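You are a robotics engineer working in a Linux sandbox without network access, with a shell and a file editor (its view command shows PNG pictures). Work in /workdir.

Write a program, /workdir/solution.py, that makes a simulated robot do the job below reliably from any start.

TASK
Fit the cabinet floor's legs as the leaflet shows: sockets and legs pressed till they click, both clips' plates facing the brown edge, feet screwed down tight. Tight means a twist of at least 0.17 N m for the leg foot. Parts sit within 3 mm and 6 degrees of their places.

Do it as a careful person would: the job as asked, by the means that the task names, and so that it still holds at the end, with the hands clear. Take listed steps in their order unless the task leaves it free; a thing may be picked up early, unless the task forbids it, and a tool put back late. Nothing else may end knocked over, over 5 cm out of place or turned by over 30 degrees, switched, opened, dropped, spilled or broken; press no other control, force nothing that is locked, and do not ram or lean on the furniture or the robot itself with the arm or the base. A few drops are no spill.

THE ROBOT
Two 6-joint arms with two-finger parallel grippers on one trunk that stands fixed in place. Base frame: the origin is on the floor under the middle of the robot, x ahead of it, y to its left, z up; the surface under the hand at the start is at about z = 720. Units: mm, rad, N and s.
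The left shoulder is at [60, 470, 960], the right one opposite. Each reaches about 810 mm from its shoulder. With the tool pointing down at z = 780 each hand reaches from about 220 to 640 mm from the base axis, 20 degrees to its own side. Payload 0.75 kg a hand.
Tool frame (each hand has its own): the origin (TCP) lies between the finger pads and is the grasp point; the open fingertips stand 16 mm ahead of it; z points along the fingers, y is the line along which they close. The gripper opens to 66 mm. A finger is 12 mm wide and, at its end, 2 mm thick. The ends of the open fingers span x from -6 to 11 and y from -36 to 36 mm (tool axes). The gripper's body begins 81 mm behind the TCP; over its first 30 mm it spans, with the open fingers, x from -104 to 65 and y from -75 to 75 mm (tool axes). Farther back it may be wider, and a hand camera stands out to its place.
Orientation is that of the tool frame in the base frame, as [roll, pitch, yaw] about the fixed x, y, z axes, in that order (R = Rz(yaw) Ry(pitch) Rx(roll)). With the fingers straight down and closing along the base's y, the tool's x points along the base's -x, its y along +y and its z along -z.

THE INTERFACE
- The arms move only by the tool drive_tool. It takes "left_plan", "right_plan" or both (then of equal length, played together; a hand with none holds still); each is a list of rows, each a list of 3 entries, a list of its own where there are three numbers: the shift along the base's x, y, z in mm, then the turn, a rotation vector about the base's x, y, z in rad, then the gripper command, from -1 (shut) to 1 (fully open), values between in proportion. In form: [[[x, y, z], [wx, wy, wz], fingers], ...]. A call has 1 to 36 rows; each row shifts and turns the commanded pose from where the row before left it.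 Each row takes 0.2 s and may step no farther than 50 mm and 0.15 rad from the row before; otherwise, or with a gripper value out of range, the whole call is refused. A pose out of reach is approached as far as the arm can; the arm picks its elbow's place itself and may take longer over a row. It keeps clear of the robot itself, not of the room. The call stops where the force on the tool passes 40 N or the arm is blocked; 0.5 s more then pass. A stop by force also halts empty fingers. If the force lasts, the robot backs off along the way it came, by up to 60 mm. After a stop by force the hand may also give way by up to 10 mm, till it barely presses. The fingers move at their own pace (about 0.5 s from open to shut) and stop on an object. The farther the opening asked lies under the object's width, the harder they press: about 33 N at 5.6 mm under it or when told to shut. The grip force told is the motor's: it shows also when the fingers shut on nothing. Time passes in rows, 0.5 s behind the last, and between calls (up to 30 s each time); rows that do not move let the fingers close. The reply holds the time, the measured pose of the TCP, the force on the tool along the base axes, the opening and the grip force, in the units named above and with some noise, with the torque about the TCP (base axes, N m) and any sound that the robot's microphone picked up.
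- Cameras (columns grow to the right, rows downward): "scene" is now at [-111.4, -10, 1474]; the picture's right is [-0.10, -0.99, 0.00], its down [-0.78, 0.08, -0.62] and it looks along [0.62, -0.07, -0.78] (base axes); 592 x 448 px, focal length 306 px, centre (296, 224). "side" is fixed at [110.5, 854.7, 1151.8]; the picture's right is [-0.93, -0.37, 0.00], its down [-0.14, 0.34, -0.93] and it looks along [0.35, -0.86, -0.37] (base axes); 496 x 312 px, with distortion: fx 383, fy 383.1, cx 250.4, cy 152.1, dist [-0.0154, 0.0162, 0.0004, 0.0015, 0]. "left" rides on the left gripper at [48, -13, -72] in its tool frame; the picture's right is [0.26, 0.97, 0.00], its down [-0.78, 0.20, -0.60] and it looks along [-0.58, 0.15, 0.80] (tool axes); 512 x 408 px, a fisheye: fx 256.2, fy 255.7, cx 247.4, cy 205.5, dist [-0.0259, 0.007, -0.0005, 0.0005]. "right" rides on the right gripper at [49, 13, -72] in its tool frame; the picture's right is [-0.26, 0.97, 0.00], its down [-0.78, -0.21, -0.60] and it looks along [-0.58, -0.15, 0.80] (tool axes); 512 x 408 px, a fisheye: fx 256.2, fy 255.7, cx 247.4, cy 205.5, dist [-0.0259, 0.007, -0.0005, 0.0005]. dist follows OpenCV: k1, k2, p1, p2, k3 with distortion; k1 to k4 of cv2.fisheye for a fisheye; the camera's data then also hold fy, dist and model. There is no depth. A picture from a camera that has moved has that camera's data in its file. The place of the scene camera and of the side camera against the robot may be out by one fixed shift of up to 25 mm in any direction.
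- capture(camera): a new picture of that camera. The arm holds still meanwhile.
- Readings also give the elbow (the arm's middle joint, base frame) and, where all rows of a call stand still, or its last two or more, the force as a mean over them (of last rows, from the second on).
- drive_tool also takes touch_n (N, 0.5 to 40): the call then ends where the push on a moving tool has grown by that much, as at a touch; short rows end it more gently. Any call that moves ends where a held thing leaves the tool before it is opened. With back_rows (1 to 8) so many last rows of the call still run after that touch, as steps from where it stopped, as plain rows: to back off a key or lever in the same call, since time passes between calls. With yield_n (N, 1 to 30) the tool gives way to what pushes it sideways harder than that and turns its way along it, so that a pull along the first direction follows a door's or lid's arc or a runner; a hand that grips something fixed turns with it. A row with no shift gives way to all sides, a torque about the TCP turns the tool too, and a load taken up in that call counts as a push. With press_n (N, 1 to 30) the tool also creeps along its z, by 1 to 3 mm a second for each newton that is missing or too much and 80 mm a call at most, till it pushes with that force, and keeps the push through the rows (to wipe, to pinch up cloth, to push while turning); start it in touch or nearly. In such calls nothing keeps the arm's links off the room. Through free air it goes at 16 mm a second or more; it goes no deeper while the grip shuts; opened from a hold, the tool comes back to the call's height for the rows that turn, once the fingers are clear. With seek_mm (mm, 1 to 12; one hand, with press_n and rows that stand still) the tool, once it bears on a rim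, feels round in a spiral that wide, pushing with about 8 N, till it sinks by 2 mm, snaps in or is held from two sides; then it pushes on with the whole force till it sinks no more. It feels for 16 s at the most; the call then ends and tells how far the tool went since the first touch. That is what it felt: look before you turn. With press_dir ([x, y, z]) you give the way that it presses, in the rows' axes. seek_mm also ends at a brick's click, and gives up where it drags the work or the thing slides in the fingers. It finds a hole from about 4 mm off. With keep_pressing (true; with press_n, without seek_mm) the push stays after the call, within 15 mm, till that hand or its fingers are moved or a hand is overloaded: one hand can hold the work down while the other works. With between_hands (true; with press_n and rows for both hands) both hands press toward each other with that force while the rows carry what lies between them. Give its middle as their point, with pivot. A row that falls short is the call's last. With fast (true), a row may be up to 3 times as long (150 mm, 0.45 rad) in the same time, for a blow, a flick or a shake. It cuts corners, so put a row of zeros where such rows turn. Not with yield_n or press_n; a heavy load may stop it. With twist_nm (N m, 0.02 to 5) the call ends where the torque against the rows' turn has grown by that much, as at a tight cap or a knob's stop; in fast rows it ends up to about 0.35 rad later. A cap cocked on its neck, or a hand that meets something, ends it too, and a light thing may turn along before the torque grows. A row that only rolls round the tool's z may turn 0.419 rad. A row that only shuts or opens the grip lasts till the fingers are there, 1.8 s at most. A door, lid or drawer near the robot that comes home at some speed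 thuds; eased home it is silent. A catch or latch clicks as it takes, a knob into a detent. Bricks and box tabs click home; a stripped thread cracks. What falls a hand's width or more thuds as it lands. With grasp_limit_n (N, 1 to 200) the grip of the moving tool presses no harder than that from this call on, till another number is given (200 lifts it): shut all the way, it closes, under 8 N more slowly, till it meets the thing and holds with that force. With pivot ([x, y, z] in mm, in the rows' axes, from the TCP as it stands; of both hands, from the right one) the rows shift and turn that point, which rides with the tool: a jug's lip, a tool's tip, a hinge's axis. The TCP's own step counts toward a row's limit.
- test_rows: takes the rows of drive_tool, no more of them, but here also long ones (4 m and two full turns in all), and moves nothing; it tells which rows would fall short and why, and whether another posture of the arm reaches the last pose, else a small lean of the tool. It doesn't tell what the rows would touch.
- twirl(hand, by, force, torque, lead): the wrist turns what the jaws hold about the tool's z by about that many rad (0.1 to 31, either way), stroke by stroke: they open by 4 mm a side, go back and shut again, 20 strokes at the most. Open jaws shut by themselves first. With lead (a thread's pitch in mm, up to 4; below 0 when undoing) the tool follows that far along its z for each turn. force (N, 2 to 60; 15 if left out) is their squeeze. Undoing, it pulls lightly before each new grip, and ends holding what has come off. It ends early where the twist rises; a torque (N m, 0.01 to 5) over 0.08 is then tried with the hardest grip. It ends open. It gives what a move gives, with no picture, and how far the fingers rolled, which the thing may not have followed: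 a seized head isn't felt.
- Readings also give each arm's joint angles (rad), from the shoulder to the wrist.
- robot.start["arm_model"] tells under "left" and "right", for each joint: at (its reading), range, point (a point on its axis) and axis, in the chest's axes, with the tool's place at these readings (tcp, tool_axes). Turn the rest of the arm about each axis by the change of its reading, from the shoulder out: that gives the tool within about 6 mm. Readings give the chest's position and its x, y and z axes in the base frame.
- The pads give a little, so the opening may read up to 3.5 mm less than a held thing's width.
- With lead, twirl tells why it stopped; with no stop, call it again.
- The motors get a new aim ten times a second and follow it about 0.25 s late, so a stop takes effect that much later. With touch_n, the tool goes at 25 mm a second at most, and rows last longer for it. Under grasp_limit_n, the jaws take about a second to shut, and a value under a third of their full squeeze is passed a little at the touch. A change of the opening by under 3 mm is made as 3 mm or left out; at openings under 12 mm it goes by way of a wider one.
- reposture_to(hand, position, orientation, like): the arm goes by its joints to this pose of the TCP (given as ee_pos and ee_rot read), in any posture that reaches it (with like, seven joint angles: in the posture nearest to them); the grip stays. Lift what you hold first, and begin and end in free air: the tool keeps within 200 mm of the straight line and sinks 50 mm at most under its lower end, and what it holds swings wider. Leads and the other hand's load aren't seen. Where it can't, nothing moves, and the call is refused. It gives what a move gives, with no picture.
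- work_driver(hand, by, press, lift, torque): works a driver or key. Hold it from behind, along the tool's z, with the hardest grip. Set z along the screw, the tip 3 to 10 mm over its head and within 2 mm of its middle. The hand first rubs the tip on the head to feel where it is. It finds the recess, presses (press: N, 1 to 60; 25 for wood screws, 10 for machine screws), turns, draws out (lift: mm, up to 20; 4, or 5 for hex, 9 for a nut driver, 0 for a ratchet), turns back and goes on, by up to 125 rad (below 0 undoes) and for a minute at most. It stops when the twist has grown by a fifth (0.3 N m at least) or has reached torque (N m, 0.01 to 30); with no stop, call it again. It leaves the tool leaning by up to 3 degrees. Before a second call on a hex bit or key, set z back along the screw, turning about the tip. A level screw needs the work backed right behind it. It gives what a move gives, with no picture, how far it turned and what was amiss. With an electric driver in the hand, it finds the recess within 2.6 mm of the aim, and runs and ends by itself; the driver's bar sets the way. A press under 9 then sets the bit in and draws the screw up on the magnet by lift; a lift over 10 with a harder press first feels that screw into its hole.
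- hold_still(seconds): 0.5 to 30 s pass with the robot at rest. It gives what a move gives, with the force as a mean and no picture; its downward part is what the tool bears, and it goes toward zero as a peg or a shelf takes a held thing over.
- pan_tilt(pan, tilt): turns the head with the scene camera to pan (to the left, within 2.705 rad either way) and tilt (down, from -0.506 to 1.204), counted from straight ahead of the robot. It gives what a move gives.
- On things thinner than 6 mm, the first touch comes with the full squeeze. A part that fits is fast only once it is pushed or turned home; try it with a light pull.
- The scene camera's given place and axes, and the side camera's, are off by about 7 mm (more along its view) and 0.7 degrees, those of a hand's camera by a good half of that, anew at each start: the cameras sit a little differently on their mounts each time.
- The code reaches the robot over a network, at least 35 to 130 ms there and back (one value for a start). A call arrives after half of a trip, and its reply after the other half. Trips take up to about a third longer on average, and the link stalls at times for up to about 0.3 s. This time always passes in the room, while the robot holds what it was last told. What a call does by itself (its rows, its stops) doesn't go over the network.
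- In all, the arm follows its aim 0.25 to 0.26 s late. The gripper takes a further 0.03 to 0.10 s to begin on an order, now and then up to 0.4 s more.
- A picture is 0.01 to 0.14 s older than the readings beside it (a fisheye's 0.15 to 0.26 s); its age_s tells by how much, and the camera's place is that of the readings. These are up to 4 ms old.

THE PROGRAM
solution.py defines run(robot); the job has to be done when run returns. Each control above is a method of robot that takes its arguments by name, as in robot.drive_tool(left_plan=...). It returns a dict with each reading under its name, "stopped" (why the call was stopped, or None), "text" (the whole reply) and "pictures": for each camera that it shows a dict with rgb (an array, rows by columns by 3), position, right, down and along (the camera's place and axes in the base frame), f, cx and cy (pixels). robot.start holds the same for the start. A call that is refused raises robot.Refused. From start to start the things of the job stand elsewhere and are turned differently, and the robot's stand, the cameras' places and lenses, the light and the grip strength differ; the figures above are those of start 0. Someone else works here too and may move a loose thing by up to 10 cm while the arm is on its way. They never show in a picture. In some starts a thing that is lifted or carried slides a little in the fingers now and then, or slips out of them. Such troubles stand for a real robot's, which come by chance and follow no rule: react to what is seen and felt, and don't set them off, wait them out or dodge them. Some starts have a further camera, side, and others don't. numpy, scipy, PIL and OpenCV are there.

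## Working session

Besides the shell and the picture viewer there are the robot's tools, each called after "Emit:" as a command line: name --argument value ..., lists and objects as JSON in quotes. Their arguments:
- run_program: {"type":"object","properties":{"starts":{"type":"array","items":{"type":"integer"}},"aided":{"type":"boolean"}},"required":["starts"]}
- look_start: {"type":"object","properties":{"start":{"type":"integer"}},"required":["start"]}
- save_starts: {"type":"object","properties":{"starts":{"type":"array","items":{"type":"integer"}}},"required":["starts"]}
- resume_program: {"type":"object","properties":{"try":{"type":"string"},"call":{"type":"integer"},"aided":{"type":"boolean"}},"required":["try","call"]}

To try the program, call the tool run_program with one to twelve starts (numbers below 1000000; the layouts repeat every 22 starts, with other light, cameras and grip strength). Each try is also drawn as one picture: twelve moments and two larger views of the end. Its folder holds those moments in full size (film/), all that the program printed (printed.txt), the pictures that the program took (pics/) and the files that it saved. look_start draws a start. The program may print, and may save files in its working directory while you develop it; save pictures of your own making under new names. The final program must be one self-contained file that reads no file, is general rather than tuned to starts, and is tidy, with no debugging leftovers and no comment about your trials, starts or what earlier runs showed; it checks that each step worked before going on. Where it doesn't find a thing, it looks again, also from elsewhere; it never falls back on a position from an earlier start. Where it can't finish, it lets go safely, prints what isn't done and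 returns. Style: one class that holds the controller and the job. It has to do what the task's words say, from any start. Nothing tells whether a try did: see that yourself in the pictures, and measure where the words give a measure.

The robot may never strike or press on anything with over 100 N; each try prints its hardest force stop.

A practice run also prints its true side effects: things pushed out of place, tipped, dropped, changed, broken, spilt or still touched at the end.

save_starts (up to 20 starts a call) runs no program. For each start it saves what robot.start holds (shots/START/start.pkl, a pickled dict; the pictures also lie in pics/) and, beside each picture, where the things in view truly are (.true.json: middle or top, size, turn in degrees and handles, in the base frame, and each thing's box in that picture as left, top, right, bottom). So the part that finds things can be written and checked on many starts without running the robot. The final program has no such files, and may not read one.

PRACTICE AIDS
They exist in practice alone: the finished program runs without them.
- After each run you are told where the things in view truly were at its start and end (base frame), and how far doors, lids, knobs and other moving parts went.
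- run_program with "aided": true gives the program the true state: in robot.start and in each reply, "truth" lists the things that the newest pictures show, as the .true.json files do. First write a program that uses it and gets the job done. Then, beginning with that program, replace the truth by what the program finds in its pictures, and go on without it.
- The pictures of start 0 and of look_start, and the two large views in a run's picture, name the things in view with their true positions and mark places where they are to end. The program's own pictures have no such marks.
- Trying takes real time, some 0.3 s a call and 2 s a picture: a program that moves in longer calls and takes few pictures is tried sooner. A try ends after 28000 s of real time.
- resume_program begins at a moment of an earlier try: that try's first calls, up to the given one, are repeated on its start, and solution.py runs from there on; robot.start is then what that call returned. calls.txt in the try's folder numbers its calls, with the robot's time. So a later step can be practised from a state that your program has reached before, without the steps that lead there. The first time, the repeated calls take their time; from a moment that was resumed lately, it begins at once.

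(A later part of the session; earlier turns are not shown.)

```bash
cd /workdir; cat src/d_control.py src/e_stock.py
```

```text
# ---------------------------------------------------------------- the controller and the job

FLOOR_Z = 750.
FULL_OPENING, STAND_OFF = 66., 55.
WELL_SEEN, SURE = 1.15, 0.45
LEAD, THREAD, TIGHT = 3 / (2 * np.pi), 3.45 * 2 * np.pi, 0.27
SIGHT = unit([0, -0.37, 1])
RUN_UP = np.array([0.7, 2.3, 1.2, 0.8, 1.3, 0.9]) * DEG
MOST_TRIM = np.array([2, 2, 4, 4, 4, 4]) * DEG
HOME = np.array([0.35, -0.55, 1.75, 0, 1.6, 0])
SURVEYS = (((-150, 100, 0), (-150, 400, 0), (-80, 520, 90), (130, 500, 90), (170, 330, 0), (0, 400, -90), (0, 250, -90),
            (20, 90, 0)),
           ((40, 60, -45), (-170, 40, 0), (-170, 250, 20), (-130, 470, 0), (20, 520, 0), (0, 330, 0), (190, 470, 0),
            (170, 270, -60)))
FLOOR_SPOTS = np.array(list(product((-65, -15, 35), (-80, -40, 0, 40, 80), [0.])))
BOARD_SPOTS = np.array([(x, y * side, BOARD_LEVEL) for x, y in ((-70, 330), (-10, 300), (-5, 375), (55, 330)) for side in (1, -1)])


class LegFitter:

    def __init__(self, robot):
        self.robot = robot
        self.arms = [self.make_arm('left', 1), self.make_arm('right', -1)]
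        self.floor = self.rough_floor = None
        self.sightings, self.calibration = [], np.zeros(30)
        self.leaflet, self.loose, self.last_seen = None, [], []
        self.places = [Record(kind=kind, hole=hole, local=pose(HOLES[hole] + kind.seat * Z), arm=self.arms[hole % 2],
                              filled=False, done=False, turned=0)
                       for kind in KINDS for hole in (3, 1, 2, 0) if kind is not CLIP or HOLES[hole, 0] < 0]
        self.take_in(robot.start)

    def make_arm(self, name, side):
        start = self.robot.start
        shoulder = np.round(np.add(start['arm_model'][name]['point'][1], start['chest position']))
        camera = Rotation.from_matrix([[0.256 * side, -0.776, -0.5765], [0.9667, 0.2055 * side, 0.1527 * side],
                                       [0, -0.5963, 0.8028]]).as_matrix()
        mount = pose([48.8, -13 * side, -72.1], camera)
        return Record(name=name, side=side, shoulder=shoulder, mount=mount, nominal_mount=mount, fingers=None,
                      offsets=np.zeros(6), lead=np.zeros(6), grip=FULL_OPENING, held=None, parked=False, whites=[])

    # ------------------------------------------------------------ moving

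    def take_in(self, reply):
        for arm in self.arms:
            axes = Rotation.from_euler('xyz', reply[arm.name + '_ee_rot']).as_matrix()
            arm.q = solve(arm.shoulder, pose(reply[arm.name + '_ee_pos'], axes))
            arm.force = np.array(reply[arm.name + '_ft_force'], float)
            arm.opening = float(reply[arm.name + '_opening'])
        return reply

    def tool(self, arm):
        """Where the tool truly is, as far as the calibration knows."""
        return forward(arm.shoulder, arm.q + arm.offsets)

    def posture(self, arm, T):
        """The joint readings at which the tool has this pose."""
        return solve(arm.shoulder, T) - arm.offsets

    def strain(self, arm, T):
        """How awkward a tool pose is for the arm (for each of an array of them); inf where it must not go."""
        q, span = self.posture(arm, T), norm(wrist_span(arm.shoulder, T))
        slack = np.stack([(q[..., 2] - LEAST_BEND) / (26 * DEG), (span - 200) / 60, (q[..., 4] - 0.24) / 0.3,
                          (2.3 - np.abs(q[..., 3])) / 0.8, (q - JOINT_LOW).min(-1) / 0.3, (JOINT_HIGH - q).min(-1) / 0.3])
        return np.where(slack.min(0) < 0, np.inf, (np.maximum(1 - slack, 0) ** 2).sum(0))

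    def drive(self, arm, rows, **options):
        arm.parked = False
        for first in range(0, len(rows), 36):
            before = self.tool(arm)
            reply = self.take_in(self.robot.drive_tool(**{arm.name + '_plan': rows[first:first + 36]}, **options))
            if arm.held and 'snap' in (reply.get('heard') or ''):
                arm.held.clicked = True
            if arm.held and (arm.opening < arm.held.width - 8 or 'left the tool' in (reply['stopped'] or '')):
                self.last_seen, name = [self.tool(arm)[:3, 3], before[:3, 3]], arm.held.kind.name
                arm.held, arm.lead = None, np.zeros(6)
                raise RuntimeError(f'the {name} slipped out of the fingers')
            if reply['stopped']:
                break
        return reply

    def rows_between(self, arm, aim, goal, count=1):
        """Rows, count or more, that take the commanded joints straight from one aim to another."""
        while True:
            poses = [forward(arm.shoulder, q) for q in np.linspace(aim, goal, count + 1)]
            steps = np.array([difference(b, a) for a, b in zip(poses, poses[1:])])
            excess = max(norm(steps[:, :3]).max() / 36, norm(steps[:, 3:]).max() / 0.13,
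                         np.abs(goal - aim).max() / count / 0.13)
            if excess <= 1:
                return [[s[:3].tolist(), s[3:].tolist(), arm.grip / FULL_OPENING * 2 - 1] for s in steps]
            count = int(count * excess) + 1

    def still(self, arm, count=1):
        return [[[0, 0, 0], [0, 0, 0], arm.grip / FULL_OPENING * 2 - 1]] * count

    def follow(self, arm, postures, rest=1, **options):
        """Drives through postures, with each joint's command leading it by its play and its droop."""
        start, lead = arm.q, np.clip(arm.lead, -PLAY, PLAY)
        reached, aim, rows = start, self.aim_of(arm), []
        for q in postures:
            moves = np.abs(q - reached) > 0.04 * DEG
            lead, reached = np.where(moves, np.sign(q - reached) * PLAY, lead), np.where(moves, q, reached)
            goal = reached - droop(arm.shoulder, q) + lead
            rows += self.rows_between(arm, aim, goal)
            aim = goal
        reply = self.drive(arm, rows + self.still(arm, rest), **options)
        went = (np.abs(arm.q - start) > 0.25 * DEG) & (np.sign(arm.q - start) == np.sign(lead))
        lead = np.where(went, lead, np.clip(aim - arm.q + droop(arm.shoulder, arm.q), -PLAY, PLAY))
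        arm.lead = np.zeros(6) if reply['stopped'] else lead
        return reply

    def aim_of(self, arm):
        """The joints' present commands."""
        return arm.q - droop(arm.shoulder, arm.q) + arm.lead

    def steer(self, arm, stages, rest=1, **options):
        """Takes the joints' commands through stages, each an aim and the least number of rows to it. For use in touch."""
        aim, rows = self.aim_of(arm), []
        for goal, count in stages:
            rows += self.rows_between(arm, aim, goal, count)
            aim = goal
        reply = self.drive(arm, rows + self.still(arm, rest), **options)
        arm.lead = np.zeros(6) if reply['stopped'] else aim - arm.q + droop(arm.shoulder, arm.q)
        return reply

    def bear(self, arm, goal, force, at, count=3):
        """Aims at a pose while pushing at a point: each joint's command leads by as much as the force bends it."""
        q = self.posture(arm, goal)
        lead = bend(arm.shoulder, q, force, at)
        return self.steer(arm, [(q - droop(arm.shoulder, q) + lead + PLAY * np.tanh(lead / PLAY), count)], 2)

    def home_in(self, arm, goal, tip, within=0.5, tries=7):
        """Comes down to a pose with slow run-ups, till a point of the tool is close to its mark.

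        Each joint arrives the way it turns in a descent, so that the tool can go on down without swerving.
        """
        q = self.posture(arm, goal)
        way = np.where(self.posture(arm, shifted(goal, -Z)) < q, -1, 1)
        trim = np.zeros(6)
        for attempt in range(tries):
            aim = q - droop(arm.shoulder, q) + way * PLAY + trim
            back = aim - way * RUN_UP
            reply = self.steer(arm, [(np.where(np.arange(6) == 1, back, self.aim_of(arm)), 2), (back, 2), (aim, 9)])
            error = apply(self.tool(arm), tip) - apply(goal, tip)
            if reply['stopped'] or norm(error) > 18:
                raise RuntimeError(f'the {arm.name} hand does not get to its mark')
            if (norm(error[:2]) < within + 0.06 * attempt and abs(error[2]) < 1.4
                    and norm(difference(self.tool(arm), goal)[3:]) < 0.8 * DEG):
                break
            trim = np.clip(trim + max(0.85 ** (attempt + 1), 0.6) * (q - arm.q), -MOST_TRIM, MOST_TRIM)
        return norm(error)

    def sink(self, arm, by, rows):
        """Lowers the commands, and with them the tool or its push."""
        q = self.posture(arm, shifted(self.tool(arm), -by * Z))
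        return self.steer(arm, [(q - droop(arm.shoulder, q) + arm.lead, rows)])

    def feel_in(self, arm):
        """Pushes straight down, feeling round for the hole if the held part lands on its rim."""
        self.drive(arm, self.still(arm, 3), press_n=12, seek_mm=4, press_dir=[0, 0, -1])
        arm.lead = np.zeros(6)

    def line(self, arm, goal, step=10.):
        """Postures along the straight way to a pose."""
        start = self.tool(arm)
        way = difference(goal, start)
        count = int(max(norm(way[:3]), norm(way[3:]) * 200) / step) + 1
        return self.posture(arm, np.array([nudged(start, way * (k + 1) / count) for k in range(count)]))

    def glide(self, arm, goal, rest=1):
        return self.follow(arm, self.line(arm, goal), rest)

    def obstacles(self, without=None, hand=None):
        """All that the hand must keep clear of, but for one part or place; hand is the other tool's pose."""
        bodies = [(TRUNK, pose()), (BENCH, self.floor), ([self.leaflet.solid], self.floor @ self.leaflet.local)]
        bodies += [] if hand is None else [(HAND_SPACE, hand)]
        bodies += [(place.kind.solids, self.floor @ place.local) for place in self.places
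                   if place.filled and place is not without]
        return solid_set(bodies + [(part.kind.solids, part.T) for part in self.loose if part is not without])

    def room(self, obstacles, poses, opening, load=None):
        """The spare room around the hand, and what it holds, at each of some tool poses."""
        points, needed = hand_points(opening)
        if load is not None:
            points = np.r_[points, apply(load.T, load.kind.skin)]
            needed = np.r_[needed, np.zeros(len(load.kind.skin))]
        poses = np.asarray(poses)
        placed = points @ poses[:, :3, :3].transpose(0, 2, 1) + poses[:, None, :3, 3]
        return np.concatenate([(distances(obstacles, batch.reshape(-1, 3)).reshape(len(batch), -1) - needed).min(1)
                               for batch in np.array_split(placed, len(placed) // 12 + 1)])

    def travel(self, arm, goal, rest=2):
        """Goes to a pose in the open, lifting the arm at the shoulder no more than the way needs."""
        ends = np.array([arm.q, goal if np.ndim(goal) == 1 else self.posture(arm, goal)])
        obstacles, best = self.obstacles(hand=self.tool(self.other(arm))), (-np.inf, None)

        def tools(postures):
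            return [forward(arm.shoulder, q + arm.offsets) for q in postures]

        def room_at(postures):
            return self.room(obstacles, tools(postures), max(arm.opening, arm.grip), arm.held).min()

        where = np.array([T[:3, 3] - arm.shoulder for T in tools(ends)])
        wanted = np.array([min(room_at([q]) - 1, 18) for q in ends])
        for rise in (0, 25, 50, 75, 100, 130, 170, 220):
            lifted = ends.copy()
            lifted[:, 1] -= np.maximum(where[:, 2].min() + rise - where[:, 2], 0) / norm(where[:, :2])
            count = int(np.abs(lifted[1] - lifted[0]) @ [500, 500, 400, 150, 200, 100] / 20) + 2
            spare = min(room_at(np.linspace(ends[0], lifted[0], 6)) - wanted[0],
                        room_at(np.linspace(ends[1], lifted[1], 6)) - wanted[1],
                        room_at(np.linspace(*lifted, count)) - (wanted.min() if count < 5 else 16))
            if spare > best[0]:
                best = spare, lifted
            if spare >= 0:
                break
        way = [q for q, end in zip(best[1], ends) if norm(q - end) > 0.01 for _ in range(2)]
        if self.follow(arm, way + [ends[1]], rest)['stopped']:
            raise RuntimeError(f'the {arm.name} arm was stopped on its way')

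    def settle(self, arm, goal, within=0.8, tries=5):
        """Corrects the tool's pose till it is close to the goal. Returns how far off it stays."""
        q = self.posture(arm, goal)
        for attempt in range(tries + 1):
            error = difference(self.tool(arm), goal)
            error = np.hypot(norm(error[:3]), 60 * norm(error[3:]))
            if error < within or attempt == tries:
                return error
            self.follow(arm, [q])

    def set_fingers(self, arm, opening, **options):
        arm.grip = float(np.clip(opening, 0, FULL_OPENING))
        return self.drive(arm, self.still(arm), **options)

    def park(self, arm):
        if not arm.parked:
            home, arm.grip = HOME * [arm.side, 1, 1, 1, 1, 1], FULL_OPENING
            self.follow(arm, [home], rest=0) if self.floor is None else self.travel(arm, home, rest=0)
            arm.parked = True

    def other(self, arm):
        return self.arms[arm.side > 0]

    # ------------------------------------------------------------ seeing

    def look(self, arm):
        """A picture from the hand's camera, with the fingers masked out."""
        view = make_view(self.robot.capture(camera=arm.name)['pictures'][arm.name])
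        view.q, view.tool = arm.q, self.tool(arm)
        view.T = view.tool @ arm.mount
        view.bare = view.clear.copy()
        for side in (1, -1):
            for corners in finger_hulls(arm.opening, side):
                hide(view, apply(view.tool, corners))
        return view

    def find_mount(self, arm, view):
        """Finds how the camera sits on the hand from where it sees the open fingers."""
        shape = Record(outline=finger_outline, opening=arm.opening)
        bare = altered(view, clear=view.bare, T=arm.mount)
        spread = [6, 6, 6, 0.5 * DEG, 0.5 * DEG, 0.5 * DEG]
        fits = [fit_pose([bare], shape, pose((np.array(at) - 1) * 5.), spread, (12, 8, 5, 3, 2, 2), pose())
                for at in np.ndindex(3, 3, 3)]
        return max(fits, key=lambda fit: fit.score)

    def assembly(self):
        return floor_shape([(place.kind, place.local) for place in self.places if place.done])

    def sight_floor(self, view, rough):
        """The floor's pose as this picture shows it."""
        shape = self.assembly()
        if not rough:
            return fit_pose([view], shape, self.floor, [4, 4, 4, DEG, DEG, DEG], (6, 4, 3, 2, 2))
        found = search_floor(view, self.floor, 60, np.arange(-9, 10, 3) * DEG)
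        spread = [30, 30, 30, 6 * DEG, 6 * DEG, 6 * DEG]
        fits = [fit_pose([view], shape, start, spread, (reach, reach, 10, 7, 5, 3, 2, 2))
                for start in (found, self.floor) for reach in (10, 20)]
        return max(fits, key=lambda fit: fit.agrees.sum())

    def note_sighting(self, arm, view, fit):
        """Keeps a sight of the floor for the calibration, weighted by how well it fixes each direction."""
        lever = np.eye(6)
        lever[:3, 3:] = np.cross(fit.T[:3, 3] - view.T[:3, 3], np.eye(3))
        unmodelled = lever @ np.diag([0.7] * 3 + [0.15 * DEG] * 3) ** 2 @ lever.T
        covariance = np.linalg.inv(fit.information + np.diag([1e-3] * 3 + [50] * 3)) + unmodelled
        self.sightings.append(Record(arm=arm, q=view.q, seen=inverse(view.T) @ fit.T,
                                     weight=np.linalg.inv(np.linalg.cholesky(covariance))))

    def adjust(self):
        """Fits the floor's pose, the joints' offsets and the cameras' mounts to all sightings."""
        spread = np.r_[15, 15, 1.5, 1e-6, 1e-6, 3 * DEG, ([2 * DEG] * 6 + [5] * 3 + [0.4 * DEG] * 3) * 2]

        def misfits(x):
            values = (x * spread).reshape(5, 6)
            self.floor, errors = nudged(self.rough_floor, values[0]), [x]
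            for arm, offsets, mount in zip(self.arms, values[1::2], values[2::2]):
                arm.offsets, arm.mount = offsets, nudged(arm.nominal_mount, mount)
                if arm.fingers is not None:
                    errors.append(difference(arm.mount @ arm.fingers, pose()) / ([0.3] * 3 + [0.6 * DEG] * 3))
            for s in self.sightings:
                floor = forward(s.arm.shoulder, s.q + s.arm.offsets) @ s.arm.mount @ s.seen
                errors.append(s.weight @ difference(floor, self.floor))
            return np.concatenate(errors)

        self.calibration = least_squares(misfits, self.calibration, loss='soft_l1', f_scale=2., xtol=1e-4).x
        return misfits(self.calibration)

    def find_floor(self):
        """Finds the floor roughly with the scene camera, turning the head if need be."""
        level = pose([480, 0, FLOOR_Z])
        for pan, tilt in ((0, 0.95), (0.3, 0.8), (-0.3, 0.8)):
            self.robot.pan_tilt(pan=pan, tilt=tilt)
            view = make_view(self.robot.capture(camera='scene')['pictures']['scene'])
            found = search_floor(view, level, 200, np.arange(-24, 25, 3) * DEG)
            fit = fit_pose([view], floor_shape(), found, [20, 20, 20, 0.7 * DEG, 0.7 * DEG, 3 * DEG], (6, 4, 3, 2, 2))
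            if fit.score > 0.35:
                self.rough_floor = self.floor = pose([*fit.T[:2, 3], FLOOR_Z]) @ spun(heading_of(fit.T[:, 0]))
                self.find_leaflet(view, fit.T)
                return True
        return False

    def find_leaflet(self, view, floor):
        """Notes where the leaflet leans behind the floor; unless it is seen, a wider space is kept clear."""
        starts = [pose([172, y, -25], turn(-60 * DEG * Y)) for y in range(-80, 81, 16)]
        best = max((fit_pose([view], LEAFLET, floor @ start, [6, 12, 3, DEG, DEG, DEG], (5, 3, 2)) for start in starts),
                   key=lambda fit: fit.score)
        seen = best.score > 0.45
        half = 216 if seen else 280
        self.leaflet = Record(solid=block([-8, -half, -60], [305, half, 6]),
                              local=inverse(floor) @ best.T if seen else starts[5])

    def calibrate(self, arm):
        """Looks at the floor from several postures to learn how the arm's readings are off."""
        good = 0
        for x, y, z, heading, lean in ((-50, 110, 110, -20, 0), (-60, 90, 70, 25, 25), (-70, 130, 60, -80, 35),
                                       (0, 140, 60, -20, 35), (-60, 150, 50, 70, 10), (-50, 100, 50, -110, 15),
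                                       (10, 170, 90, -45, 25), (-90, 170, 45, 20, 45), (-80, 150, 130, -30, 0),
                                       (-100, 130, 80, 0, 15), (-70, 180, 80, -60, 10)):
            goal = self.floor @ pose([x, y * arm.side, z], pointing(heading * arm.side * DEG, lean * DEG))
            if np.isinf(self.strain(arm, goal)) or good >= 7:
                continue
            self.travel(arm, goal)
            view = self.look(arm)
            if arm.fingers is None:
                fingers = self.find_mount(arm, view)
                if fingers.score > 0.6:
                    arm.fingers = inverse(arm.mount) @ fingers.T
            fit = self.sight_floor(view, rough=good < 3)
            if fit.score > 0.5 and fit.count > 80:
                good += 1
                self.note_sighting(arm, view, fit)
                self.adjust()
                arm.whites.append(white_of(view, fit.T))
        return good >= 4 and arm.fingers is not None

    def vantage(self, arm, target, distance, headings, leans, along):
        """The least awkward tool pose from which the camera sees a point above the fingers, or None.

        The first heading and lean are preferred, and so is a sight along a given line.
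        """
        sight = arm.mount[:3, :3] @ SIGHT
        options = [(pointing(heading, lean), 0.3 * abs(wrap(heading - headings[0])) + 0.5 * abs(lean - leans[0]))
                   for heading in headings for lean in leans]
        poses = np.array([pose(target - axes @ (arm.mount[:3, 3] + distance * sight), axes) for axes, _ in options])
        costs, obstacles = self.strain(arm, poses) + [cost for _, cost in options], self.obstacles()
        if along is not None:
            costs -= 8 * np.minimum(np.abs(poses[:, :3, :3] @ sight @ along), 0.7)
        for k in np.argsort(costs)[:np.isfinite(costs).sum()]:
            if self.room(obstacles, [poses[k]], FULL_OPENING)[0] > 12:
                return poses[k]
        return None

    # ------------------------------------------------------------ keeping track of the loose parts

    def take_stock(self, arm):
        """Takes a picture and brings the list of loose parts up to date with it."""
        view = self.look(arm)
        sheet = apply(self.leaflet.local, corners_of(self.leaflet.solid.low * [1, 1, 0], self.leaflet.solid.high))
        hide(view, apply(self.floor, np.r_[sheet, sheet * [1, 1, 0] + TABLE_LEVEL * Z]))
        for place in self.places:
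            if place.filled:
                hide(view, apply(self.floor @ place.local, place.kind.skin[::3] * 1.15))
        maps = colour_maps(view, self.floor, np.median(arm.whites, 0))
        found = find_parts(view, self.floor, maps, {place.kind.name for place in self.places if not place.filled})
        self.loose = [part for part in self.loose if not is_gone(view, self.floor, maps, part)
                      or any(norm(part.T[:3, 3] - new.T[:3, 3]) < 25 for new in found)]
        for new in found:
            part = min(self.loose, key=lambda old: norm(old.T[:2, 3] - new.T[:2, 3]), default=None)
            if part is None or norm(part.T[:2, 3] - new.T[:2, 3]) > 28:
                part = altered(new)
                self.loose.append(part)
            self.merge(part, new)
            if part.kind is LEG and new.kind is LEG and new.quality > 0.9:
                self.note_open_end(part, bore_evidence(view, new.T) * np.sign(new.T[:3, 2] @ part.T[:3, 2]))
        return view

    def merge(self, part, new):
        """Takes a new sight of a part over if it is the better one, keeping what is known of the way round it lies."""
        T = new.T
        if new.kind is CLIP and T[2, 2] < 0 or new.kind is LEG and T[:3, 2] @ part.T[:3, 2] < 0:
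            T = T @ FLIP
        same = (new.kind is part.kind and norm(T[:3, 3] - part.T[:3, 3]) < 15
                and angle_between(T[:3, 2], part.T[:3, 2]) < 42 * DEG)
        if same and new.kind is not CLIP and (part.known or new.kind is not SOCKET):
            T = pose(T[:3, 3], swing(part.T[:3, 2], T[:3, 2]) @ part.T[:3, :3])
        if new.quality >= part.quality:
            part.kind, part.T, part.quality, part.known = new.kind, T, new.quality, part.known * same

    def note_open_end(self, leg, evidence):
        leg.known += evidence
        if leg.known < 0:
            leg.T, leg.known = leg.T @ FLIP, -leg.known

    def look_at(self, target, distance, headings, leans=(0, -15, 15, 30, 45), along=None):
        """Takes stock from a view of a point, with the hand that is better placed for it."""
        for arm in sorted(self.arms, key=lambda arm: norm(arm.shoulder - target)):
            goal = self.vantage(arm, target, distance, np.array(headings), np.array(leans) * DEG, along)
            if goal is not None:
                self.park(self.other(arm))
                arm.grip = FULL_OPENING
                self.travel(arm, goal)
                return self.take_stock(arm)
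        return None

    def examine(self, part, attempt):
        """Looks closely at a part, at a leg along its length, and from another side at each attempt."""
        if part.kind is LEG and abs(part.T[2, 2]) < 0.7:
            headings = heading_of(part.T[:, 2]) + attempt * np.pi + np.array(FINE_ROUND) * DEG
            self.look_at(part.T[:3, 3], 170, headings, (25, 35, 15), part.T[:3, 2])
        else:
            self.look_at(part.T[:3, 3], 180, (0, 1.2, -1.2)[attempt % 3] + np.array([0, 30, -30, 60, -60, 90, -90]) * DEG)

    def clear_doubts(self):
        """Looks again at whatever was seen only poorly, and forgets it if it doesn't show."""
        for attempt in range(2):
            for part in list(self.loose):
                if part.quality < WELL_SEEN and self.is_loose(part):
                    self.examine(part, attempt)
        self.loose = [part for part in self.loose if part.quality > 0.7]

    def is_loose(self, part):
        return any(part is other for other in self.loose)

    def shortfall(self, kinds=KINDS):
        return sum(max(sum(place.kind is kind and not place.filled for place in self.places)
                       - sum(part.kind is kind for part in self.loose), 0) for kind in kinds)

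    def search(self, kinds=KINDS, thorough=False):
        """Looks for missing parts: first where they were last seen, then over the whole table from two sets of views."""
        nearby = [(np.r_[point[:2], FLOOR_Z - 10], heading) for heading in (0, -1.2, 1.2) for point in self.last_seen]
        tours = [[(apply(self.floor, [x, y * side, -20]), heading * side * DEG) for side in (1, -1) for x, y, heading in spots]
                 for spots in SURVEYS]
        self.last_seen = []
        for tour in [nearby] + tours:
            for target, heading in tour:
                if not thorough and not self.shortfall(kinds):
                    self.clear_doubts()
                    if not self.shortfall(kinds):
                        return
                self.look_at(target, 280, heading + np.array([0, 15, -15, 30, -30, 50, -50]) * DEG)
            if tour:
                self.clear_doubts()
                thorough = False
```

```bash
cd /workdir; cat src/f_plan.py
```

```text
    # ------------------------------------------------------------ planning

    def effort(self, arm, T, rise):
        """The cost of working at tool poses, from which the hand must also be able to back away and to rise."""
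        backed, raised = T @ pose(-STAND_OFF * Z), shifted(T, rise * Z)
        lean, slant = np.arccos(np.clip(-T[..., 2, 2], -1, 1)), np.abs(T[..., 2, 1])
        cost = self.strain(arm, T) + (self.strain(arm, backed) + self.strain(arm, raised)) / 2
        return np.where((lean < 72 * DEG) & (slant < 0.72), cost + (lean / (55 * DEG)) ** 4 + (slant / 0.4) ** 2 + 3 * (slant > 0.55), np.inf)

    def tightness(self, obstacles, poses, width):
        """The cost of going in along the fingers to each of some tool poses, and the opening to do it with."""
        costs, openings = [], np.minimum(width + np.array([18, 11]), FULL_OPENING)
        for opening, surcharge in zip(openings, (0, 0.5)):
            room = np.min([self.room(obstacles, poses @ pose(-back * Z), opening) for back in (0, 14, 32, STAND_OFF)], 0)
            costs.append(np.where(room > -1.5, surcharge + 0.1 * np.maximum(4 - room, 0) ** 2, np.inf))
        return np.min(costs, 0), openings[np.argmin(costs, 0)]

    def holds(self, arm, part, wanted):
        """The holds that an arm can take on a loose part, of those wanted, or the one that it has on the part it holds."""
        if part is arm.held:
            return Record(T=inverse(part.T)[None], width=[part.width], firm=[part.firm], cost=np.zeros(1), opening=[0])
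        grasps, obstacles = part.kind.grasps, self.obstacles(without=part)
        poses = part.T @ grasps.T
        cost, opening = np.where(wanted, grasps.cost + self.effort(arm, poses, 40), np.inf), np.zeros(len(poses))
        for miss in part.misses:
            cost += 3 * ((norm(poses[:, :3, 3] - miss[:3, 3]) < 20) & ((poses * miss)[:, :3, :3].sum((1, 2)) > 2.85))
        for width in set(grasps.width[np.isfinite(cost)]):
            chosen = np.isfinite(cost) & (grasps.width == width)
            surcharge, opening[chosen] = self.tightness(obstacles, poses[chosen], width)
            cost[chosen] += surcharge
        keep = np.isfinite(cost)
        return Record(T=grasps.T[keep], width=grasps.width[keep], firm=grasps.firm[keep], cost=cost[keep], opening=opening[keep])

    def routes(self, arm, part, holds, goals, costs, limit=150):
        """Yields ways to bring a part to a goal, cheapest first. goals and costs have a row a goal and a column a hold."""
        obstacles, costs = self.obstacles(without=part), costs + holds.cost
        order = np.argsort(costs, axis=None)[:min(np.isfinite(costs).sum(), limit)]
        queue = [(costs.flat[k], k, False) for k in order]
        while queue:
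            cost, k, checked = heapq.heappop(queue)
            row, column = np.unravel_index(k, costs.shape)
            if checked:
                yield Record(cost=cost, arm=arm, part=part, grasp=holds.T[column], width=holds.width[column],
                             firm=holds.firm[column], opening=holds.opening[column], goal=goals[row, column], row=row)
                continue
            cost += self.tightness(obstacles, (goals[row, column] @ holds.T[column])[None], holds.width[column])[0][0]
            if np.isfinite(cost):
                heapq.heappush(queue, (cost, k, True))

    def fitting_costs(self, place, grasps, any_spin=False):
        """The poses in which a part fits a place, and the cost of setting it there with each of some grasps."""
        kind = place.kind
        goals = np.array([self.floor @ place.local @ spun(spin * DEG) for spin in (FINE_ROUND if any_spin else kind.fits)])
        goals = np.repeat(goals[:, None], len(grasps), 1)
        return goals, self.effort(place.arm, goals @ grasps, kind.entry + 15)

    def plan_fitting(self, part, place):
        """The best way to take a part straight to its place, or None."""
        middle, any_spin = apply(self.floor, place.local[:3, 3]), part.kind is SOCKET and not part.known
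        if any(other is not part and norm(other.T[:2, 3] - middle[:2]) < 45 for other in self.loose):
            return None
        if part.kind is LEG and part.known < SURE and part.looks >= 2:
            return None
        grasps = part.kind.grasps
        holds = self.holds(place.arm, part, grasps.firm & np.isfinite(self.fitting_costs(place, grasps.T, any_spin)[1].min(0)))
        if not any(holds.firm):
            return None
        goals, costs = self.fitting_costs(place, holds.T, any_spin)
        if any_spin:
            costs = costs + 2 * np.isinf(costs).mean(0) + 0.3 * np.isin(FINE_ROUND, SOCKET.fits, invert=True)[:, None]
        return next(self.routes(place.arm, part, holds, goals, costs), None)

    def plan_put(self, arm, part, place):
        """The best way to lay a part on the floor or the board so that it can then be fitted, or at least lies better; or None."""
        kind, holds = part.kind, self.holds(arm, part, True)
        if not len(holds.T):
            return None
        others = [other.T[:2, 3] for other in self.loose if other is not part]
        others += [apply(self.floor, other.local[:3, 3])[:2] for other in self.places if other.filled]
        spots = apply(self.floor, np.r_[FLOOR_SPOTS, BOARD_SPOTS[BOARD_SPOTS[:, 1] * arm.side > 0]])
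        spots = [spot for spot in spots if all(norm(spot[:2] - other) > 80 for other in others)]
        tilt_now = angle_between((self.tool(arm) @ part.T if part is arm.held else part.T)[:3, 2], Z)
        level = np.array([spun(np.pi / 2 - heading_of(T[:, 1])) for T in holds.T])
        best = None
        for put, rest in kind.puts:
            any_spin = kind is SOCKET and (put > 0 or not part.known)
            onward = kind.grasps.cost + self.fitting_costs(place, kind.grasps.T, any_spin)[1].min(0)
            usable = np.isfinite(onward) & kind.grasps.firm
            bases = np.array([pose(spot) @ spun(heading * DEG) for spot in spots for heading in FINE_ROUND]).reshape(-1, 4, 4)
            lying = bases @ resting(kind.skin, turn(rest * DEG * Y))
            onward = (self.effort(place.arm, lying[:, None] @ kind.grasps.T[usable], 40) + onward[usable]).min(1, initial=np.inf)
            onward = np.minimum(onward, 15 + rest / 20 if rest * DEG < tilt_now - 25 * DEG else np.inf)
            lying, bases, onward = (values[np.isfinite(onward)] for values in (lying, bases, onward))
            spins = [level, level @ spun(np.pi)] if put else [level * 0 + np.eye(4)]
            goals = np.concatenate([(bases @ resting(kind.skin, turn(put * DEG * Y)))[:, None] @ spin for spin in spins])
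            extra = onward + ((put - rest) / 26) ** 2 + (self.floor[2, 3] - bases[:, 2, 3]) / 30
            costs = self.effort(arm, goals @ holds.T, 40) + np.tile(extra, len(spins))[:, None]
            tried = set()
            for route in self.routes(arm, part, holds, goals, costs, 400):
                row = route.row % len(bases)
                if best and route.cost >= best.cost or len(tried) >= 8:
                    break
                if row not in tried and (onward[row] >= 15 or self.could_fit(part, lying[row], not any_spin, place)):
                    best = route
                tried.add(row)
        return best

    def could_fit(self, part, T, known, place):
        """Whether a part could be taken straight to its place if it lay at T."""
        loose, moved = self.loose, loose_part(part.kind, T, 1, known)
        self.loose = [other for other in loose if other is not part]
        route = self.plan_fitting(moved, place)
        self.loose = loose
        return route is not None

    def plan_next(self, place):
        """The best loose part for a place and the way to take it: straight there, or else by way of the floor."""
        parts = [part for part in self.loose if part.kind is place.kind]
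        routes = [route for route in (self.plan_fitting(part, place) for part in parts) if route]
        if not routes or min(route.cost for route in routes) > 9:
            routes += filter(None, (self.plan_put(arm, part, place) for part in parts for arm in self.arms))
        return min(routes, key=lambda route: route.cost, default=None)
```

```bash
cd /workdir; cat src/g_job.py | head -250
```

```text
    # ------------------------------------------------------------ handling parts

    def pick(self, route):
        """Takes a part. Returns False if it turns out to lie otherwise than the plan assumed."""
        arm, part = route.arm, route.part
        kind, planned = part.kind, part.T
        self.park(self.other(arm))
        arm.grip = route.opening
        part.misses.append(planned @ route.grasp)
        self.travel(arm, planned @ route.grasp @ pose(-STAND_OFF * Z))
        part.quality = min(part.quality, 1.)
        view = self.take_stock(arm)
        if not self.is_loose(part) or part.kind is not kind:
            self.last_seen = [planned[:3, 3]]
            return False
        if kind is SOCKET and not part.known:
            part.T = pose(part.T[:3, 3], swing(planned[:3, 2], part.T[:3, 2]) @ planned[:3, :3])
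        fit = fit_pose([view], kind, part.T, [3, 3, 3, 4 * DEG, 4 * DEG, 4 * DEG], (8, 5, 3, 2, 2))
        if fit.score < 0.4:
            part.quality = 0.5
            return False
        part.T, part.quality = fit.T, max(part.quality, WELL_SEEN)
        goal, change = part.T @ route.grasp, difference(part.T, planned)
        if (norm(change[:3]) > 12 or norm(change[3:]) > 12 * DEG or np.isinf(self.strain(arm, goal))
                or self.room(self.obstacles(without=part), [goal, goal @ pose(-15 * Z)], route.opening).min() < -3):
            return False
        self.glide(arm, goal @ pose(-28 * Z))
        self.glide(arm, goal)
        if self.settle(arm, goal, 1.1, 3) > 6:
            self.let_go(arm, route.opening, 40)
            return False
        self.set_fingers(arm, 0, grasp_limit_n=200)
        if not route.width - 4.5 < arm.opening < route.width + 2:
            part.quality = 0.5
            self.let_go(arm, route.opening)
            return False
        self.loose = [other for other in self.loose if other is not part]
        arm.held = altered(part, T=inverse(route.grasp), width=route.width, firm=route.firm, known=part.known * (kind is LEG),
                           clicked=False)
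        self.glide(arm, shifted(self.tool(arm), 40 * Z))
        return True

    def let_go(self, arm, opening, back=STAND_OFF):
        """Opens the fingers and draws the hand back along them."""
        arm.held = None
        self.set_fingers(arm, opening)
        self.glide(arm, self.tool(arm) @ pose(-back * Z), 2)

    def check_hold(self, arm):
        """Takes a picture and finds how the held part lies in the fingers, where it may have slid."""
        view, held = self.look(arm), arm.held
        own, shape = altered(view, T=arm.mount), close_up(held.kind)
        spread = np.diag([4, 0.8, 4, 1.5 * DEG, 6 * DEG, 1.5 * DEG]) ** 2
        spread[3:, 3:] += np.outer(held.T[:3, 2], held.T[:3, 2]) * (6 * DEG * (held.kind is CLIP)) ** 2
        fit = fit_pose([own], shape, held.T, spread, (10, 7, 5, 3, 2, 2))
        slides = [np.array([x, 0, z, 0, pitch * DEG, 0]) for x, z, pitch in product((-6, 0, 6), (-6, 0, 6), (-14, 0, 14))]
        rival = max((fit_pose([own], shape, nudged(held.T, slide), spread, (12, 8, 5, 3, 2, 2)) for slide in slides),
                    key=lambda fit: fit.score)
        fit = rival if rival.score > fit.score + 0.05 else fit
        if fit.score > 0.3:
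            held.T = fit.T
        hide(view, apply(view.tool @ held.T, held.kind.skin[::2] * 1.04))
        return view

    def put_down(self, route):
        """Lays the held part down."""
        arm, part = route.arm, route.arm.held
        self.travel(arm, shifted(route.goal @ inverse(part.T), 22 * Z))
        self.check_hold(arm)
        goal = route.goal @ inverse(part.T)
        self.glide(arm, shifted(goal, 4 * Z))
        self.settle(arm, shifted(goal, 4 * Z), 1.5, 2)
        self.glide(arm, shifted(goal, -0.5 * Z), 2)
        self.loose.append(loose_part(part.kind, self.tool(arm) @ part.T, 0.8, part.known))
        self.last_seen = [route.goal[:3, 3]]
        self.let_go(arm, part.width + 14)
        self.take_stock(arm)

    def plan_showing(self, arm):
        """Where the other hand can see the held socket side on against the white floor.

        Returns, for each spin of the socket, this hand's pose, the other's as close by as it may come, and their cost.
        """
        viewer, held, obstacles = self.other(arm), arm.held, self.obstacles()
        shown = np.array([pose(axes=turn(262 * DEG * Y)) @ spun(spin * DEG) @ inverse(held.T) for spin in FINE_ROUND])
        seeing = np.array([pose(axes=turn(16 * DEG * Y)) @ pose(-apply(viewer.mount, distance * SIGHT))
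                           for distance in range(165, 256, 10)])
        steps = np.sum([self.room(solid_set([(HAND_SPACE, T)]), shown, arm.opening, held) < -4 for T in seeing[:-1]], 0)
        seeing, best = seeing[steps], (np.inf, None)
        for spot, heading, slope in product(FLOOR_SPOTS[:10], (90, 70, 50), (40, 55)):
            axes = pointing(arm.side * heading * DEG, slope * DEG)
            stage = pose(apply(self.floor, spot) - axes[:, 2] * 70 / np.cos(slope * DEG), axes)
            costs = self.strain(arm, stage @ shown) + self.strain(viewer, stage @ seeing) + steps / 4 + (spot[1] / 120) ** 2
            if np.sort(costs)[5] < best[0]:
                costs[self.room(obstacles, stage @ shown, arm.opening, held) < 10] = np.inf
                costs[self.room(obstacles, stage @ seeing, FULL_OPENING) < 10] = np.inf
                best = min(best, (np.sort(costs)[5], (stage @ shown, stage @ seeing, costs)), key=lambda option: option[0])
        return best[1]

    def find_pegs(self, arm):
        """Shows the held socket to the other hand's camera to see where its pegs are. Returns whether they were seen."""
        viewer, held = self.other(arm), arm.held
        self.check_hold(arm)
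        showing = self.plan_showing(arm)
        if not showing:
            return False
        shown, seeing, costs = showing
        preference = 0.3 * np.abs(self.posture(arm, shown)[:, 5] - arm.q[5])
        for attempt in range(4):
            choice = (costs + preference).argmin()
            self.travel(arm, shown[choice])
            self.travel(viewer, seeing[choice])
            view = self.look(viewer)
            self.park(viewer)
            pegs = sight_pegs(view, self.tool(arm) @ held.T)
            held.T = held.T @ spun(pegs.spin)
            if pegs.clear and pegs.doubt < (1.4 + 0.3 * attempt) * DEG:
                held.known = 1.
                break
            line = np.einsum('nij,j->ni', shown[:, :3, :3], held.T[:3, 1])
            askew = np.arccos(np.abs(line @ unit(shown[choice][:3, 3] - view.T[:3, 3])))
            preference, costs[choice] = ((askew - 45 * DEG) / (15 * DEG)) ** 2, np.inf
        return held.known > 0

    # ------------------------------------------------------------ fitting

    def locate_floor(self, view):
        """The floor's pose as a picture shows it, or as last known. The floor may slide a little as it is worked on."""
        fit = self.sight_floor(view, rough=False)
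        if fit.score < 0.6:
            fit = max(fit, fit_pose([view], self.assembly(), self.floor, [10, 10, 3, DEG, DEG, 3 * DEG], (24, 16, 10, 6, 4, 3, 2)),
                      key=lambda fit: fit.score)
        if fit.score < 0.45 and fit.count > 100:
            fit = max(fit, self.sight_floor(view, rough=True), key=lambda fit: fit.score - 0.15 * (fit.count < 80))
        if fit.score < (0.45 if fit.count >= 25 else 0.65):
            return self.floor
        slide = difference(fit.T, self.floor) * [1, 1, 0, 0, 0, 1]
        if fit.score > 0.65 and norm(slide[:2]) + 150 * abs(slide[5]) > 3:
            self.floor = nudged(self.floor, slide)
        return fit.T

    def over(self, arm, seat, height):
        """The tool's pose at which the held part is at a height above a seat."""
        return shifted(seat, height * Z) @ inverse(arm.held.T)

    def height_over(self, arm, seat):
        return (self.tool(arm) @ arm.held.T - seat)[2, 3]

    def align(self, place, spin):
        """Hovers over a place, and returns the pose that the held part will have in it; None if that is out of reach."""
        arm, hover = place.arm, place.kind.entry + 7
        seat = self.floor @ place.local @ spin
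        for _ in range(4):
            self.glide(arm, self.over(arm, seat, hover), 2)
            seat = self.locate_floor(self.check_hold(arm)) @ place.local @ spin
            if np.isinf(self.strain(arm, self.over(arm, seat, hover))):
                return None
            change = difference(self.over(arm, seat, hover), self.tool(arm))
            if norm(change[:3]) < 4 and norm(change[3:]) < 2.5 * DEG:
                break
        return seat

    def push(self, arm, axes, force):
        """Pushes the held part straight down from where it is, keeping it set along these axes."""
        middle = apply(self.tool(arm), arm.held.T[:3, 3])
        return self.bear(arm, self.over(arm, pose(middle, axes), 0), -force * Z, middle)

    def is_upright(self, arm):
        """Takes a picture, and returns whether the held part still stands upright in the fingers."""
        return angle_between((self.check_hold(arm).tool @ arm.held.T)[:3, 2], Z) < 8 * DEG

    def enter(self, arm, seat):
        """Lowers the held part from just above its place. Returns whether it went in."""
        kind = arm.held.kind

        def depth():
            return kind.entry - self.height_over(arm, seat)

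        self.sink(arm, 7, 7)
        for hopeless in (-2, 1.2):
            if hopeless < depth() < kind.bite + 0.2:
                self.sink(arm, 3, 3)
        if depth() > kind.bite or kind is CLIP or kind is FOOT:
            return depth() > kind.bite - 0.9 * (kind is FOOT)
        self.feel_in(arm)
        return depth() > kind.bite - 1.2 and self.is_upright(arm) and depth() > kind.bite - 1.2

    def insert(self, place, spin):
        """Sets the held part into its place. Returns the pose that it will have at home, or None if it doesn't go in."""
        arm, kind = place.arm, place.kind
        self.travel(arm, self.over(arm, self.floor @ place.local @ spin, kind.entry + 24), 0)
        for offset in ((0, 0), (0, 0), (0.9, 0), (-0.9, 0), (0, 0.9), (0, -0.9))[:1 if kind is SOCKET else 2 if kind is LEG else 6]:
            seat = self.align(place, spin)
            if seat is None:
                break
            seat = shifted(seat, [*offset, 0])
            self.home_in(arm, self.over(arm, seat, kind.entry + 2.5), apply(arm.held.T, kind.skin[:, 2].min() * Z))
            if self.enter(arm, seat):
                return seat
            self.push(arm, seat[:3, :3], 0)
        return None

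    def back_out(self, arm, seat):
        """Lifts the held part off a place that it didn't go home in, and takes a wider look at the floor."""
        self.follow(arm, self.line(arm, shifted(self.tool(arm), (arm.held.kind.entry + 20 - self.height_over(arm, seat)) * Z), 3))
        self.travel(arm, self.tool(arm) @ pose(-STAND_OFF * Z))
        self.locate_floor(self.check_hold(arm))

    def press_home(self, arm, seat):
        """Presses the held part down, harder and harder, till it clicks; if it doesn't, again with a slight lean."""
        held, across = arm.held, self.tool(arm)[:3, 1]
        if self.height_over(arm, seat) > 8:
            seat = pose([*apply(self.tool(arm), held.T[:3, 3])[:2], seat[2, 3]], seat[:3, :3])
            self.follow(arm, self.line(arm, self.over(arm, seat, 5), 3))
        for lean in (0 * Z, 0 * Z, across, -across, np.cross(across, Z), np.cross(Z, across)):
            axes = turn(2.5 * DEG * lean) @ seat[:3, :3]
            for force in (6, 11, 16, 21, 26, 30, 34, 37):
                if held.clicked or self.height_over(arm, seat) < -5 or self.push(arm, axes, force)['stopped']:
                    break
            self.push(arm, seat[:3, :3], 0)
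            if held.clicked:
                return True
            if not self.is_upright(arm) or self.height_over(arm, seat) > held.kind.entry:
                return False
        return held.kind is SOCKET and self.height_over(arm, seat) < 2.5

    def slide_down(self, arm, seat):
        """Slides the held clip down its leg till it is on the socket."""
        for height in (38, 26, 14, 5, 0.5):
            self.follow(arm, self.line(arm, self.over(arm, seat, height), 3))
            if self.height_over(arm, seat) > height + 6:
                return False
        return True

    def inspect(self, place):
        """Takes a picture of a place. Returns whether its part is in it."""
        view = self.look(place.arm)
        seat = self.locate_floor(view) @ place.local
        fit = fit_pose([view], close_up(place.kind), seat, [2, 2, 4, 3 * DEG, 3 * DEG, 6 * DEG], (10, 6, 4, 3, 2, 2))
        return fit.score > 0.25 and norm(fit.T[:3, 3] - seat[:3, 3]) < 6

    def vacate(self, place):
        """Notes that a place's part has come off and lies near it."""
        place.filled, place.done, place.turned = False, False, 0
        self.last_seen = [apply(self.floor, place.local[:3, 3])]

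    def fit_held(self, place):
        """Fits the part in the hand to its place. Returns False if the part has to be taken anew."""
        arm, kind = place.arm, place.kind
```

```bash
cd /workdir; cat src/g_job.py | tail -n +251
```

```text
        for _ in range(4 if kind is SOCKET else 2):
            if kind is SOCKET and not arm.held.known and not self.find_pegs(arm):
                return False
            route = self.plan_fitting(arm.held, place)
            if route is None:
                return False
            seat = self.insert(place, inverse(self.floor @ place.local) @ route.goal)
            if seat is not None and (kind is FOOT or (self.slide_down if kind is CLIP else self.press_home)(arm, seat)):
                break
            self.back_out(arm, route.goal)
            arm.held.known *= kind is not SOCKET
        else:
            return False
        place.filled, place.done = True, kind is not FOOT
        if kind is FOOT:
            return True
        self.let_go(arm, arm.held.width + 13, 70 if kind is CLIP else STAND_OFF)
        if kind is CLIP:
            self.square_clip(place)
        elif not self.inspect(place):
            self.vacate(place)
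        return True

    # ------------------------------------------------------------ screwing

    def sweep(self, place, hold):
        """The headings of the foot between which a hold can turn it clockwise in one stroke."""
        arm, middle = place.arm, self.floor @ place.local
        radial = heading_of(middle[:3, 3] - arm.shoulder) - heading_of(middle[:, 0]) - heading_of(hold[:, 1]) + np.pi / 2
        angles = radial + np.arange(90, -91, -5) * DEG
        poses = np.array([middle @ spun(angle) @ hold for angle in angles])
        fine = (self.room(self.obstacles(without=place), poses, FULL_OPENING) > 2) & (self.strain(arm, poses) < 1.5)
        fine &= self.strain(arm, shifted(poses, FOOT.entry * Z)) < 1.5
        fine &= self.posture(arm, poses)[:, 2] > LEAST_BEND + 5 * DEG
        runs = np.split(angles, np.flatnonzero(np.diff(fine)) + 1)[int(not fine[0])::2]
        return max(((run[0], run[-1]) for run in runs), key=lambda ends: ends[0] - ends[1], default=(0, 0))

    def orbit(self, arm, axis, hold, start, end, sink=0., step=0.1, **options):
        """Takes the tool round the z of a pose."""
        count = int(abs(end - start) / step) + 1
        poses = [axis @ pose(-sink * share * Z) @ spun(start + (end - start) * share) @ hold
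                 for share in np.arange(1, count + 1) / count]
        return self.follow(arm, self.posture(arm, np.array(poses)), **options)

    def sight_foot(self, place, foot):
        """Takes a picture, and returns the pose of a foot that stands in its leg and its height above its seat."""
        view = self.look(place.arm)
        fit = fit_pose([view], FOOT, foot, [2, 2, 3, DEG, DEG, DEG], (12, 8, 5, 3, 2, 2))
        foot = fit.T if fit.score > 0.4 else foot
        hide(view, apply(foot, FOOT.skin[::2] * 1.04))
        seat = self.locate_floor(view) @ place.local
        offset = apply(inverse(seat), foot[:3, 3])
        return seat @ pose(offset * [0.6, 0.6, 1]), offset[2]

    def stroke(self, place, foot, hold, first, last, gently):
        """Grips the foot, turns it, lets go and turns back. Returns the angle turned and whether the twist ended it."""
        arm, upright, start = place.arm, hold[2, 2] < -0.999, foot @ spun(first) @ hold
        error = difference(self.tool(arm), start)
        if (norm(error[:2]) if upright else abs(error[:3] @ start[:3, 1])) > 0.9 or norm(error[:3]) > 2.2:
            if norm(error[:3]) > 15 or self.home_in(arm, start, apply(inverse(hold), 8 * Z), 0.6, 5) > 5:
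                raise RuntimeError('the fingers are not round the foot')
        axis = self.tool(arm) @ inverse(spun(first) @ hold) if upright else foot
        self.set_fingers(arm, 0, grasp_limit_n=20)
        if abs(arm.opening - 48.5) > 3:
            if arm.opening < 36:
                self.vacate(place)
            raise RuntimeError('the foot is not where it should be')
        grip = inverse(axis @ spun(first)) @ self.tool(arm)
        reply = self.orbit(arm, axis, grip, first, last, LEAD * (first - last), 0.05 if gently else 0.1, twist_nm=TIGHT)
        angle = wrap(-heading_of((inverse(axis @ spun(first)) @ self.tool(arm) @ inverse(grip))[:, 0]) - 1.5) + 1.5
        self.set_fingers(arm, 62)
        self.orbit(arm, shifted(axis, -LEAD * angle * Z), hold, first - angle, first, rest=2)
        return angle, bool(reply['stopped'])

    def screw_down(self, place):
        """Turns a foot that stands in its leg, stroke by stroke, till it is down and tight."""
        arm, holds = place.arm, [grasp(8, 0, lean * DEG, PAD * [lean > 0, 1, 1]) for lean in range(0, 46, 5)]
        sweeps = [self.sweep(place, hold) for hold in holds]
        choice = np.argmax([first - last - 7.5 * DEG * k - 9 * (first - last < 30 * DEG) for k, (first, last) in enumerate(sweeps)])
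        (first, last), hold = sweeps[choice], holds[choice]
        foot, stops = self.floor @ place.local @ pose(LEAD * max(THREAD - place.turned, 0) * Z), 0
        self.let_go(arm, FULL_OPENING, 35)
        self.travel(arm, foot @ spun(first) @ hold @ pose(-35 * Z), 1)
        self.glide(arm, foot @ spun(first) @ hold, 2)
        for _ in range(int(2 * THREAD / max(first - last, 0.5))):
            foot, height = self.sight_foot(place, foot)
            if stops >= (2 if place.turned > 0.96 * THREAD else 4):
                place.done = height < 3.5
                break
            if min(self.posture(arm, foot @ spun(end) @ hold)[2] for end in (first, last)) < LEAST_BEND:
                break
            angle, stopped = self.stroke(place, foot, hold, first, last, place.turned + first - last > 0.9 * THREAD)
            stops = 0 if not stopped else stops + 1 if angle < 25 * DEG else 1
            foot, place.turned = shifted(foot, -LEAD * angle * Z), place.turned + angle
        self.let_go(arm, FULL_OPENING, 45)

    # ------------------------------------------------------------ turning the clips

    def sight_clip(self, place):
        """Takes a picture, and returns a fitted clip's place and how far the clip is turned from it (None if unseen)."""
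        view = self.look(place.arm)
        seat = self.locate_floor(view) @ place.local
        spread = [1, 1, 1.5, 1.5 * DEG, 1.5 * DEG, 8 * DEG]
        fit = max((fit_pose([view], CLIP, seat @ spun(spin * DEG), spread, (8, 5, 3, 2, 2)) for spin in range(-40, 41, 8)),
                  key=lambda fit: fit.score)
        spin = heading_of((inverse(seat) @ fit.T)[:, 0])
        return pose(fit.T[:3, 3], seat[:3, :3]), spin if fit.score > 0.4 else None

    def square_clip(self, place):
        """Turns a fitted clip by its plate till that faces the brown edge. Returns whether it does."""
        arm, hold = place.arm, PLATE @ grasp(1, 0, 35 * DEG)
        self.park(self.other(arm))
        arm.grip = 56
        self.travel(arm, self.floor @ place.local @ hold @ pose(-35 * Z))
        for attempt in range(7):
            seat, spin = self.sight_clip(place)
            if spin is None or abs(spin) < (2.5 + 0.2 * attempt) * DEG or attempt == 6:
                break
            self.glide(arm, seat @ spun(spin) @ hold @ pose(-20 * Z))
            self.glide(arm, seat @ spun(spin) @ hold)
            self.home_in(arm, seat @ spun(spin) @ hold, PAD)
            self.set_fingers(arm, 0, grasp_limit_n=8)
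            self.orbit(arm, seat, inverse(seat @ spun(spin)) @ self.tool(arm), spin, 0, step=0.02, rest=2)
            self.let_go(arm, 56, 35)
        return spin is not None and abs(spin) < 5 * DEG

    # ------------------------------------------------------------ the job

    def advance(self, place):
        """Takes one step toward filling a place. Returns False if no way is left."""
        kind = place.kind
        holder = next((arm for arm in self.arms if arm.held), None)
        if place.filled:
            self.screw_down(place)
        elif holder:
            if not (holder is place.arm and self.fit_held(place)):
                route = self.plan_put(holder, holder.held, place)
                if route is None:
                    return False
                self.put_down(route)
        else:
            self.clear_doubts()
            if self.shortfall([kind]):
                self.search([kind])
            route = self.plan_next(place)
            if route is None:
                return False
            if kind is LEG and route.part.known < SURE and route.part.looks < 2:
                self.examine(route.part, route.part.looks)
                route.part.looks += 1
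            else:
                self.pick(route)
        return True

    def recover(self):
        """Brings the hands into the open after a setback."""
        for arm in self.arms:
            if not arm.parked:
                if not arm.held:
                    self.set_fingers(arm, FULL_OPENING)
                self.glide(arm, shifted(self.tool(arm), 45 * Z))

    def set_up(self):
        for arm in self.arms:
            self.park(arm)
        if not self.find_floor():
            return False
        for arm in self.arms:
            self.park(self.other(arm))
            if not self.calibrate(arm):
                return False
        self.search(thorough=True)
        return True

    def persist(self, place, step):
        """Repeats a step of the work on a place till the place is done or no way is left."""
        for _ in range(24):
            try:
                if place.done or not step(place):
                    break
            except (RuntimeError, self.robot.Refused) as setback:
                print(f'Setback: {setback}.')
                self.recover()
        return place.done

    def finish_clip(self, place):
        place.done = self.square_clip(place)
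        return False

    def stand_down(self):
        """Lays down whatever is still held and parks the arms."""
        for arm in self.arms:
            if arm.held:
                spot = apply(self.floor, -(self.tool(arm)[2, :3] @ apply(arm.held.T, arm.held.kind.skin).T).min() * Z)
                self.travel(arm, pose(spot + 25 * Z, self.tool(arm)[:3, :3]))
                self.glide(arm, pose(spot, self.tool(arm)[:3, :3]), 2)
                self.let_go(arm, FULL_OPENING)
            self.park(arm)

    def fit_all(self, kind):
        """Fills all places of a kind, going round them again with a fresh look at the parts if one is left over."""
        for _ in range(3):
            if all([self.persist(place, self.advance) for place in self.places if place.kind is kind]):
                return True
            for part in self.loose:
                part.quality, part.looks = min(part.quality, 0.6 if part.kind is kind else 1), 0
        return False

    def run(self):
        if self.set_up() and all(self.fit_all(kind) for kind in KINDS):
            for place in self.places:
                if place.kind is CLIP:
                    place.done = False
                    self.persist(place, self.finish_clip)
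        self.stand_down()
        left = [place.kind.name for place in self.places if not place.done]
        print('Not done: ' + ', '.join(left) if left else 'All parts are fitted.')
```

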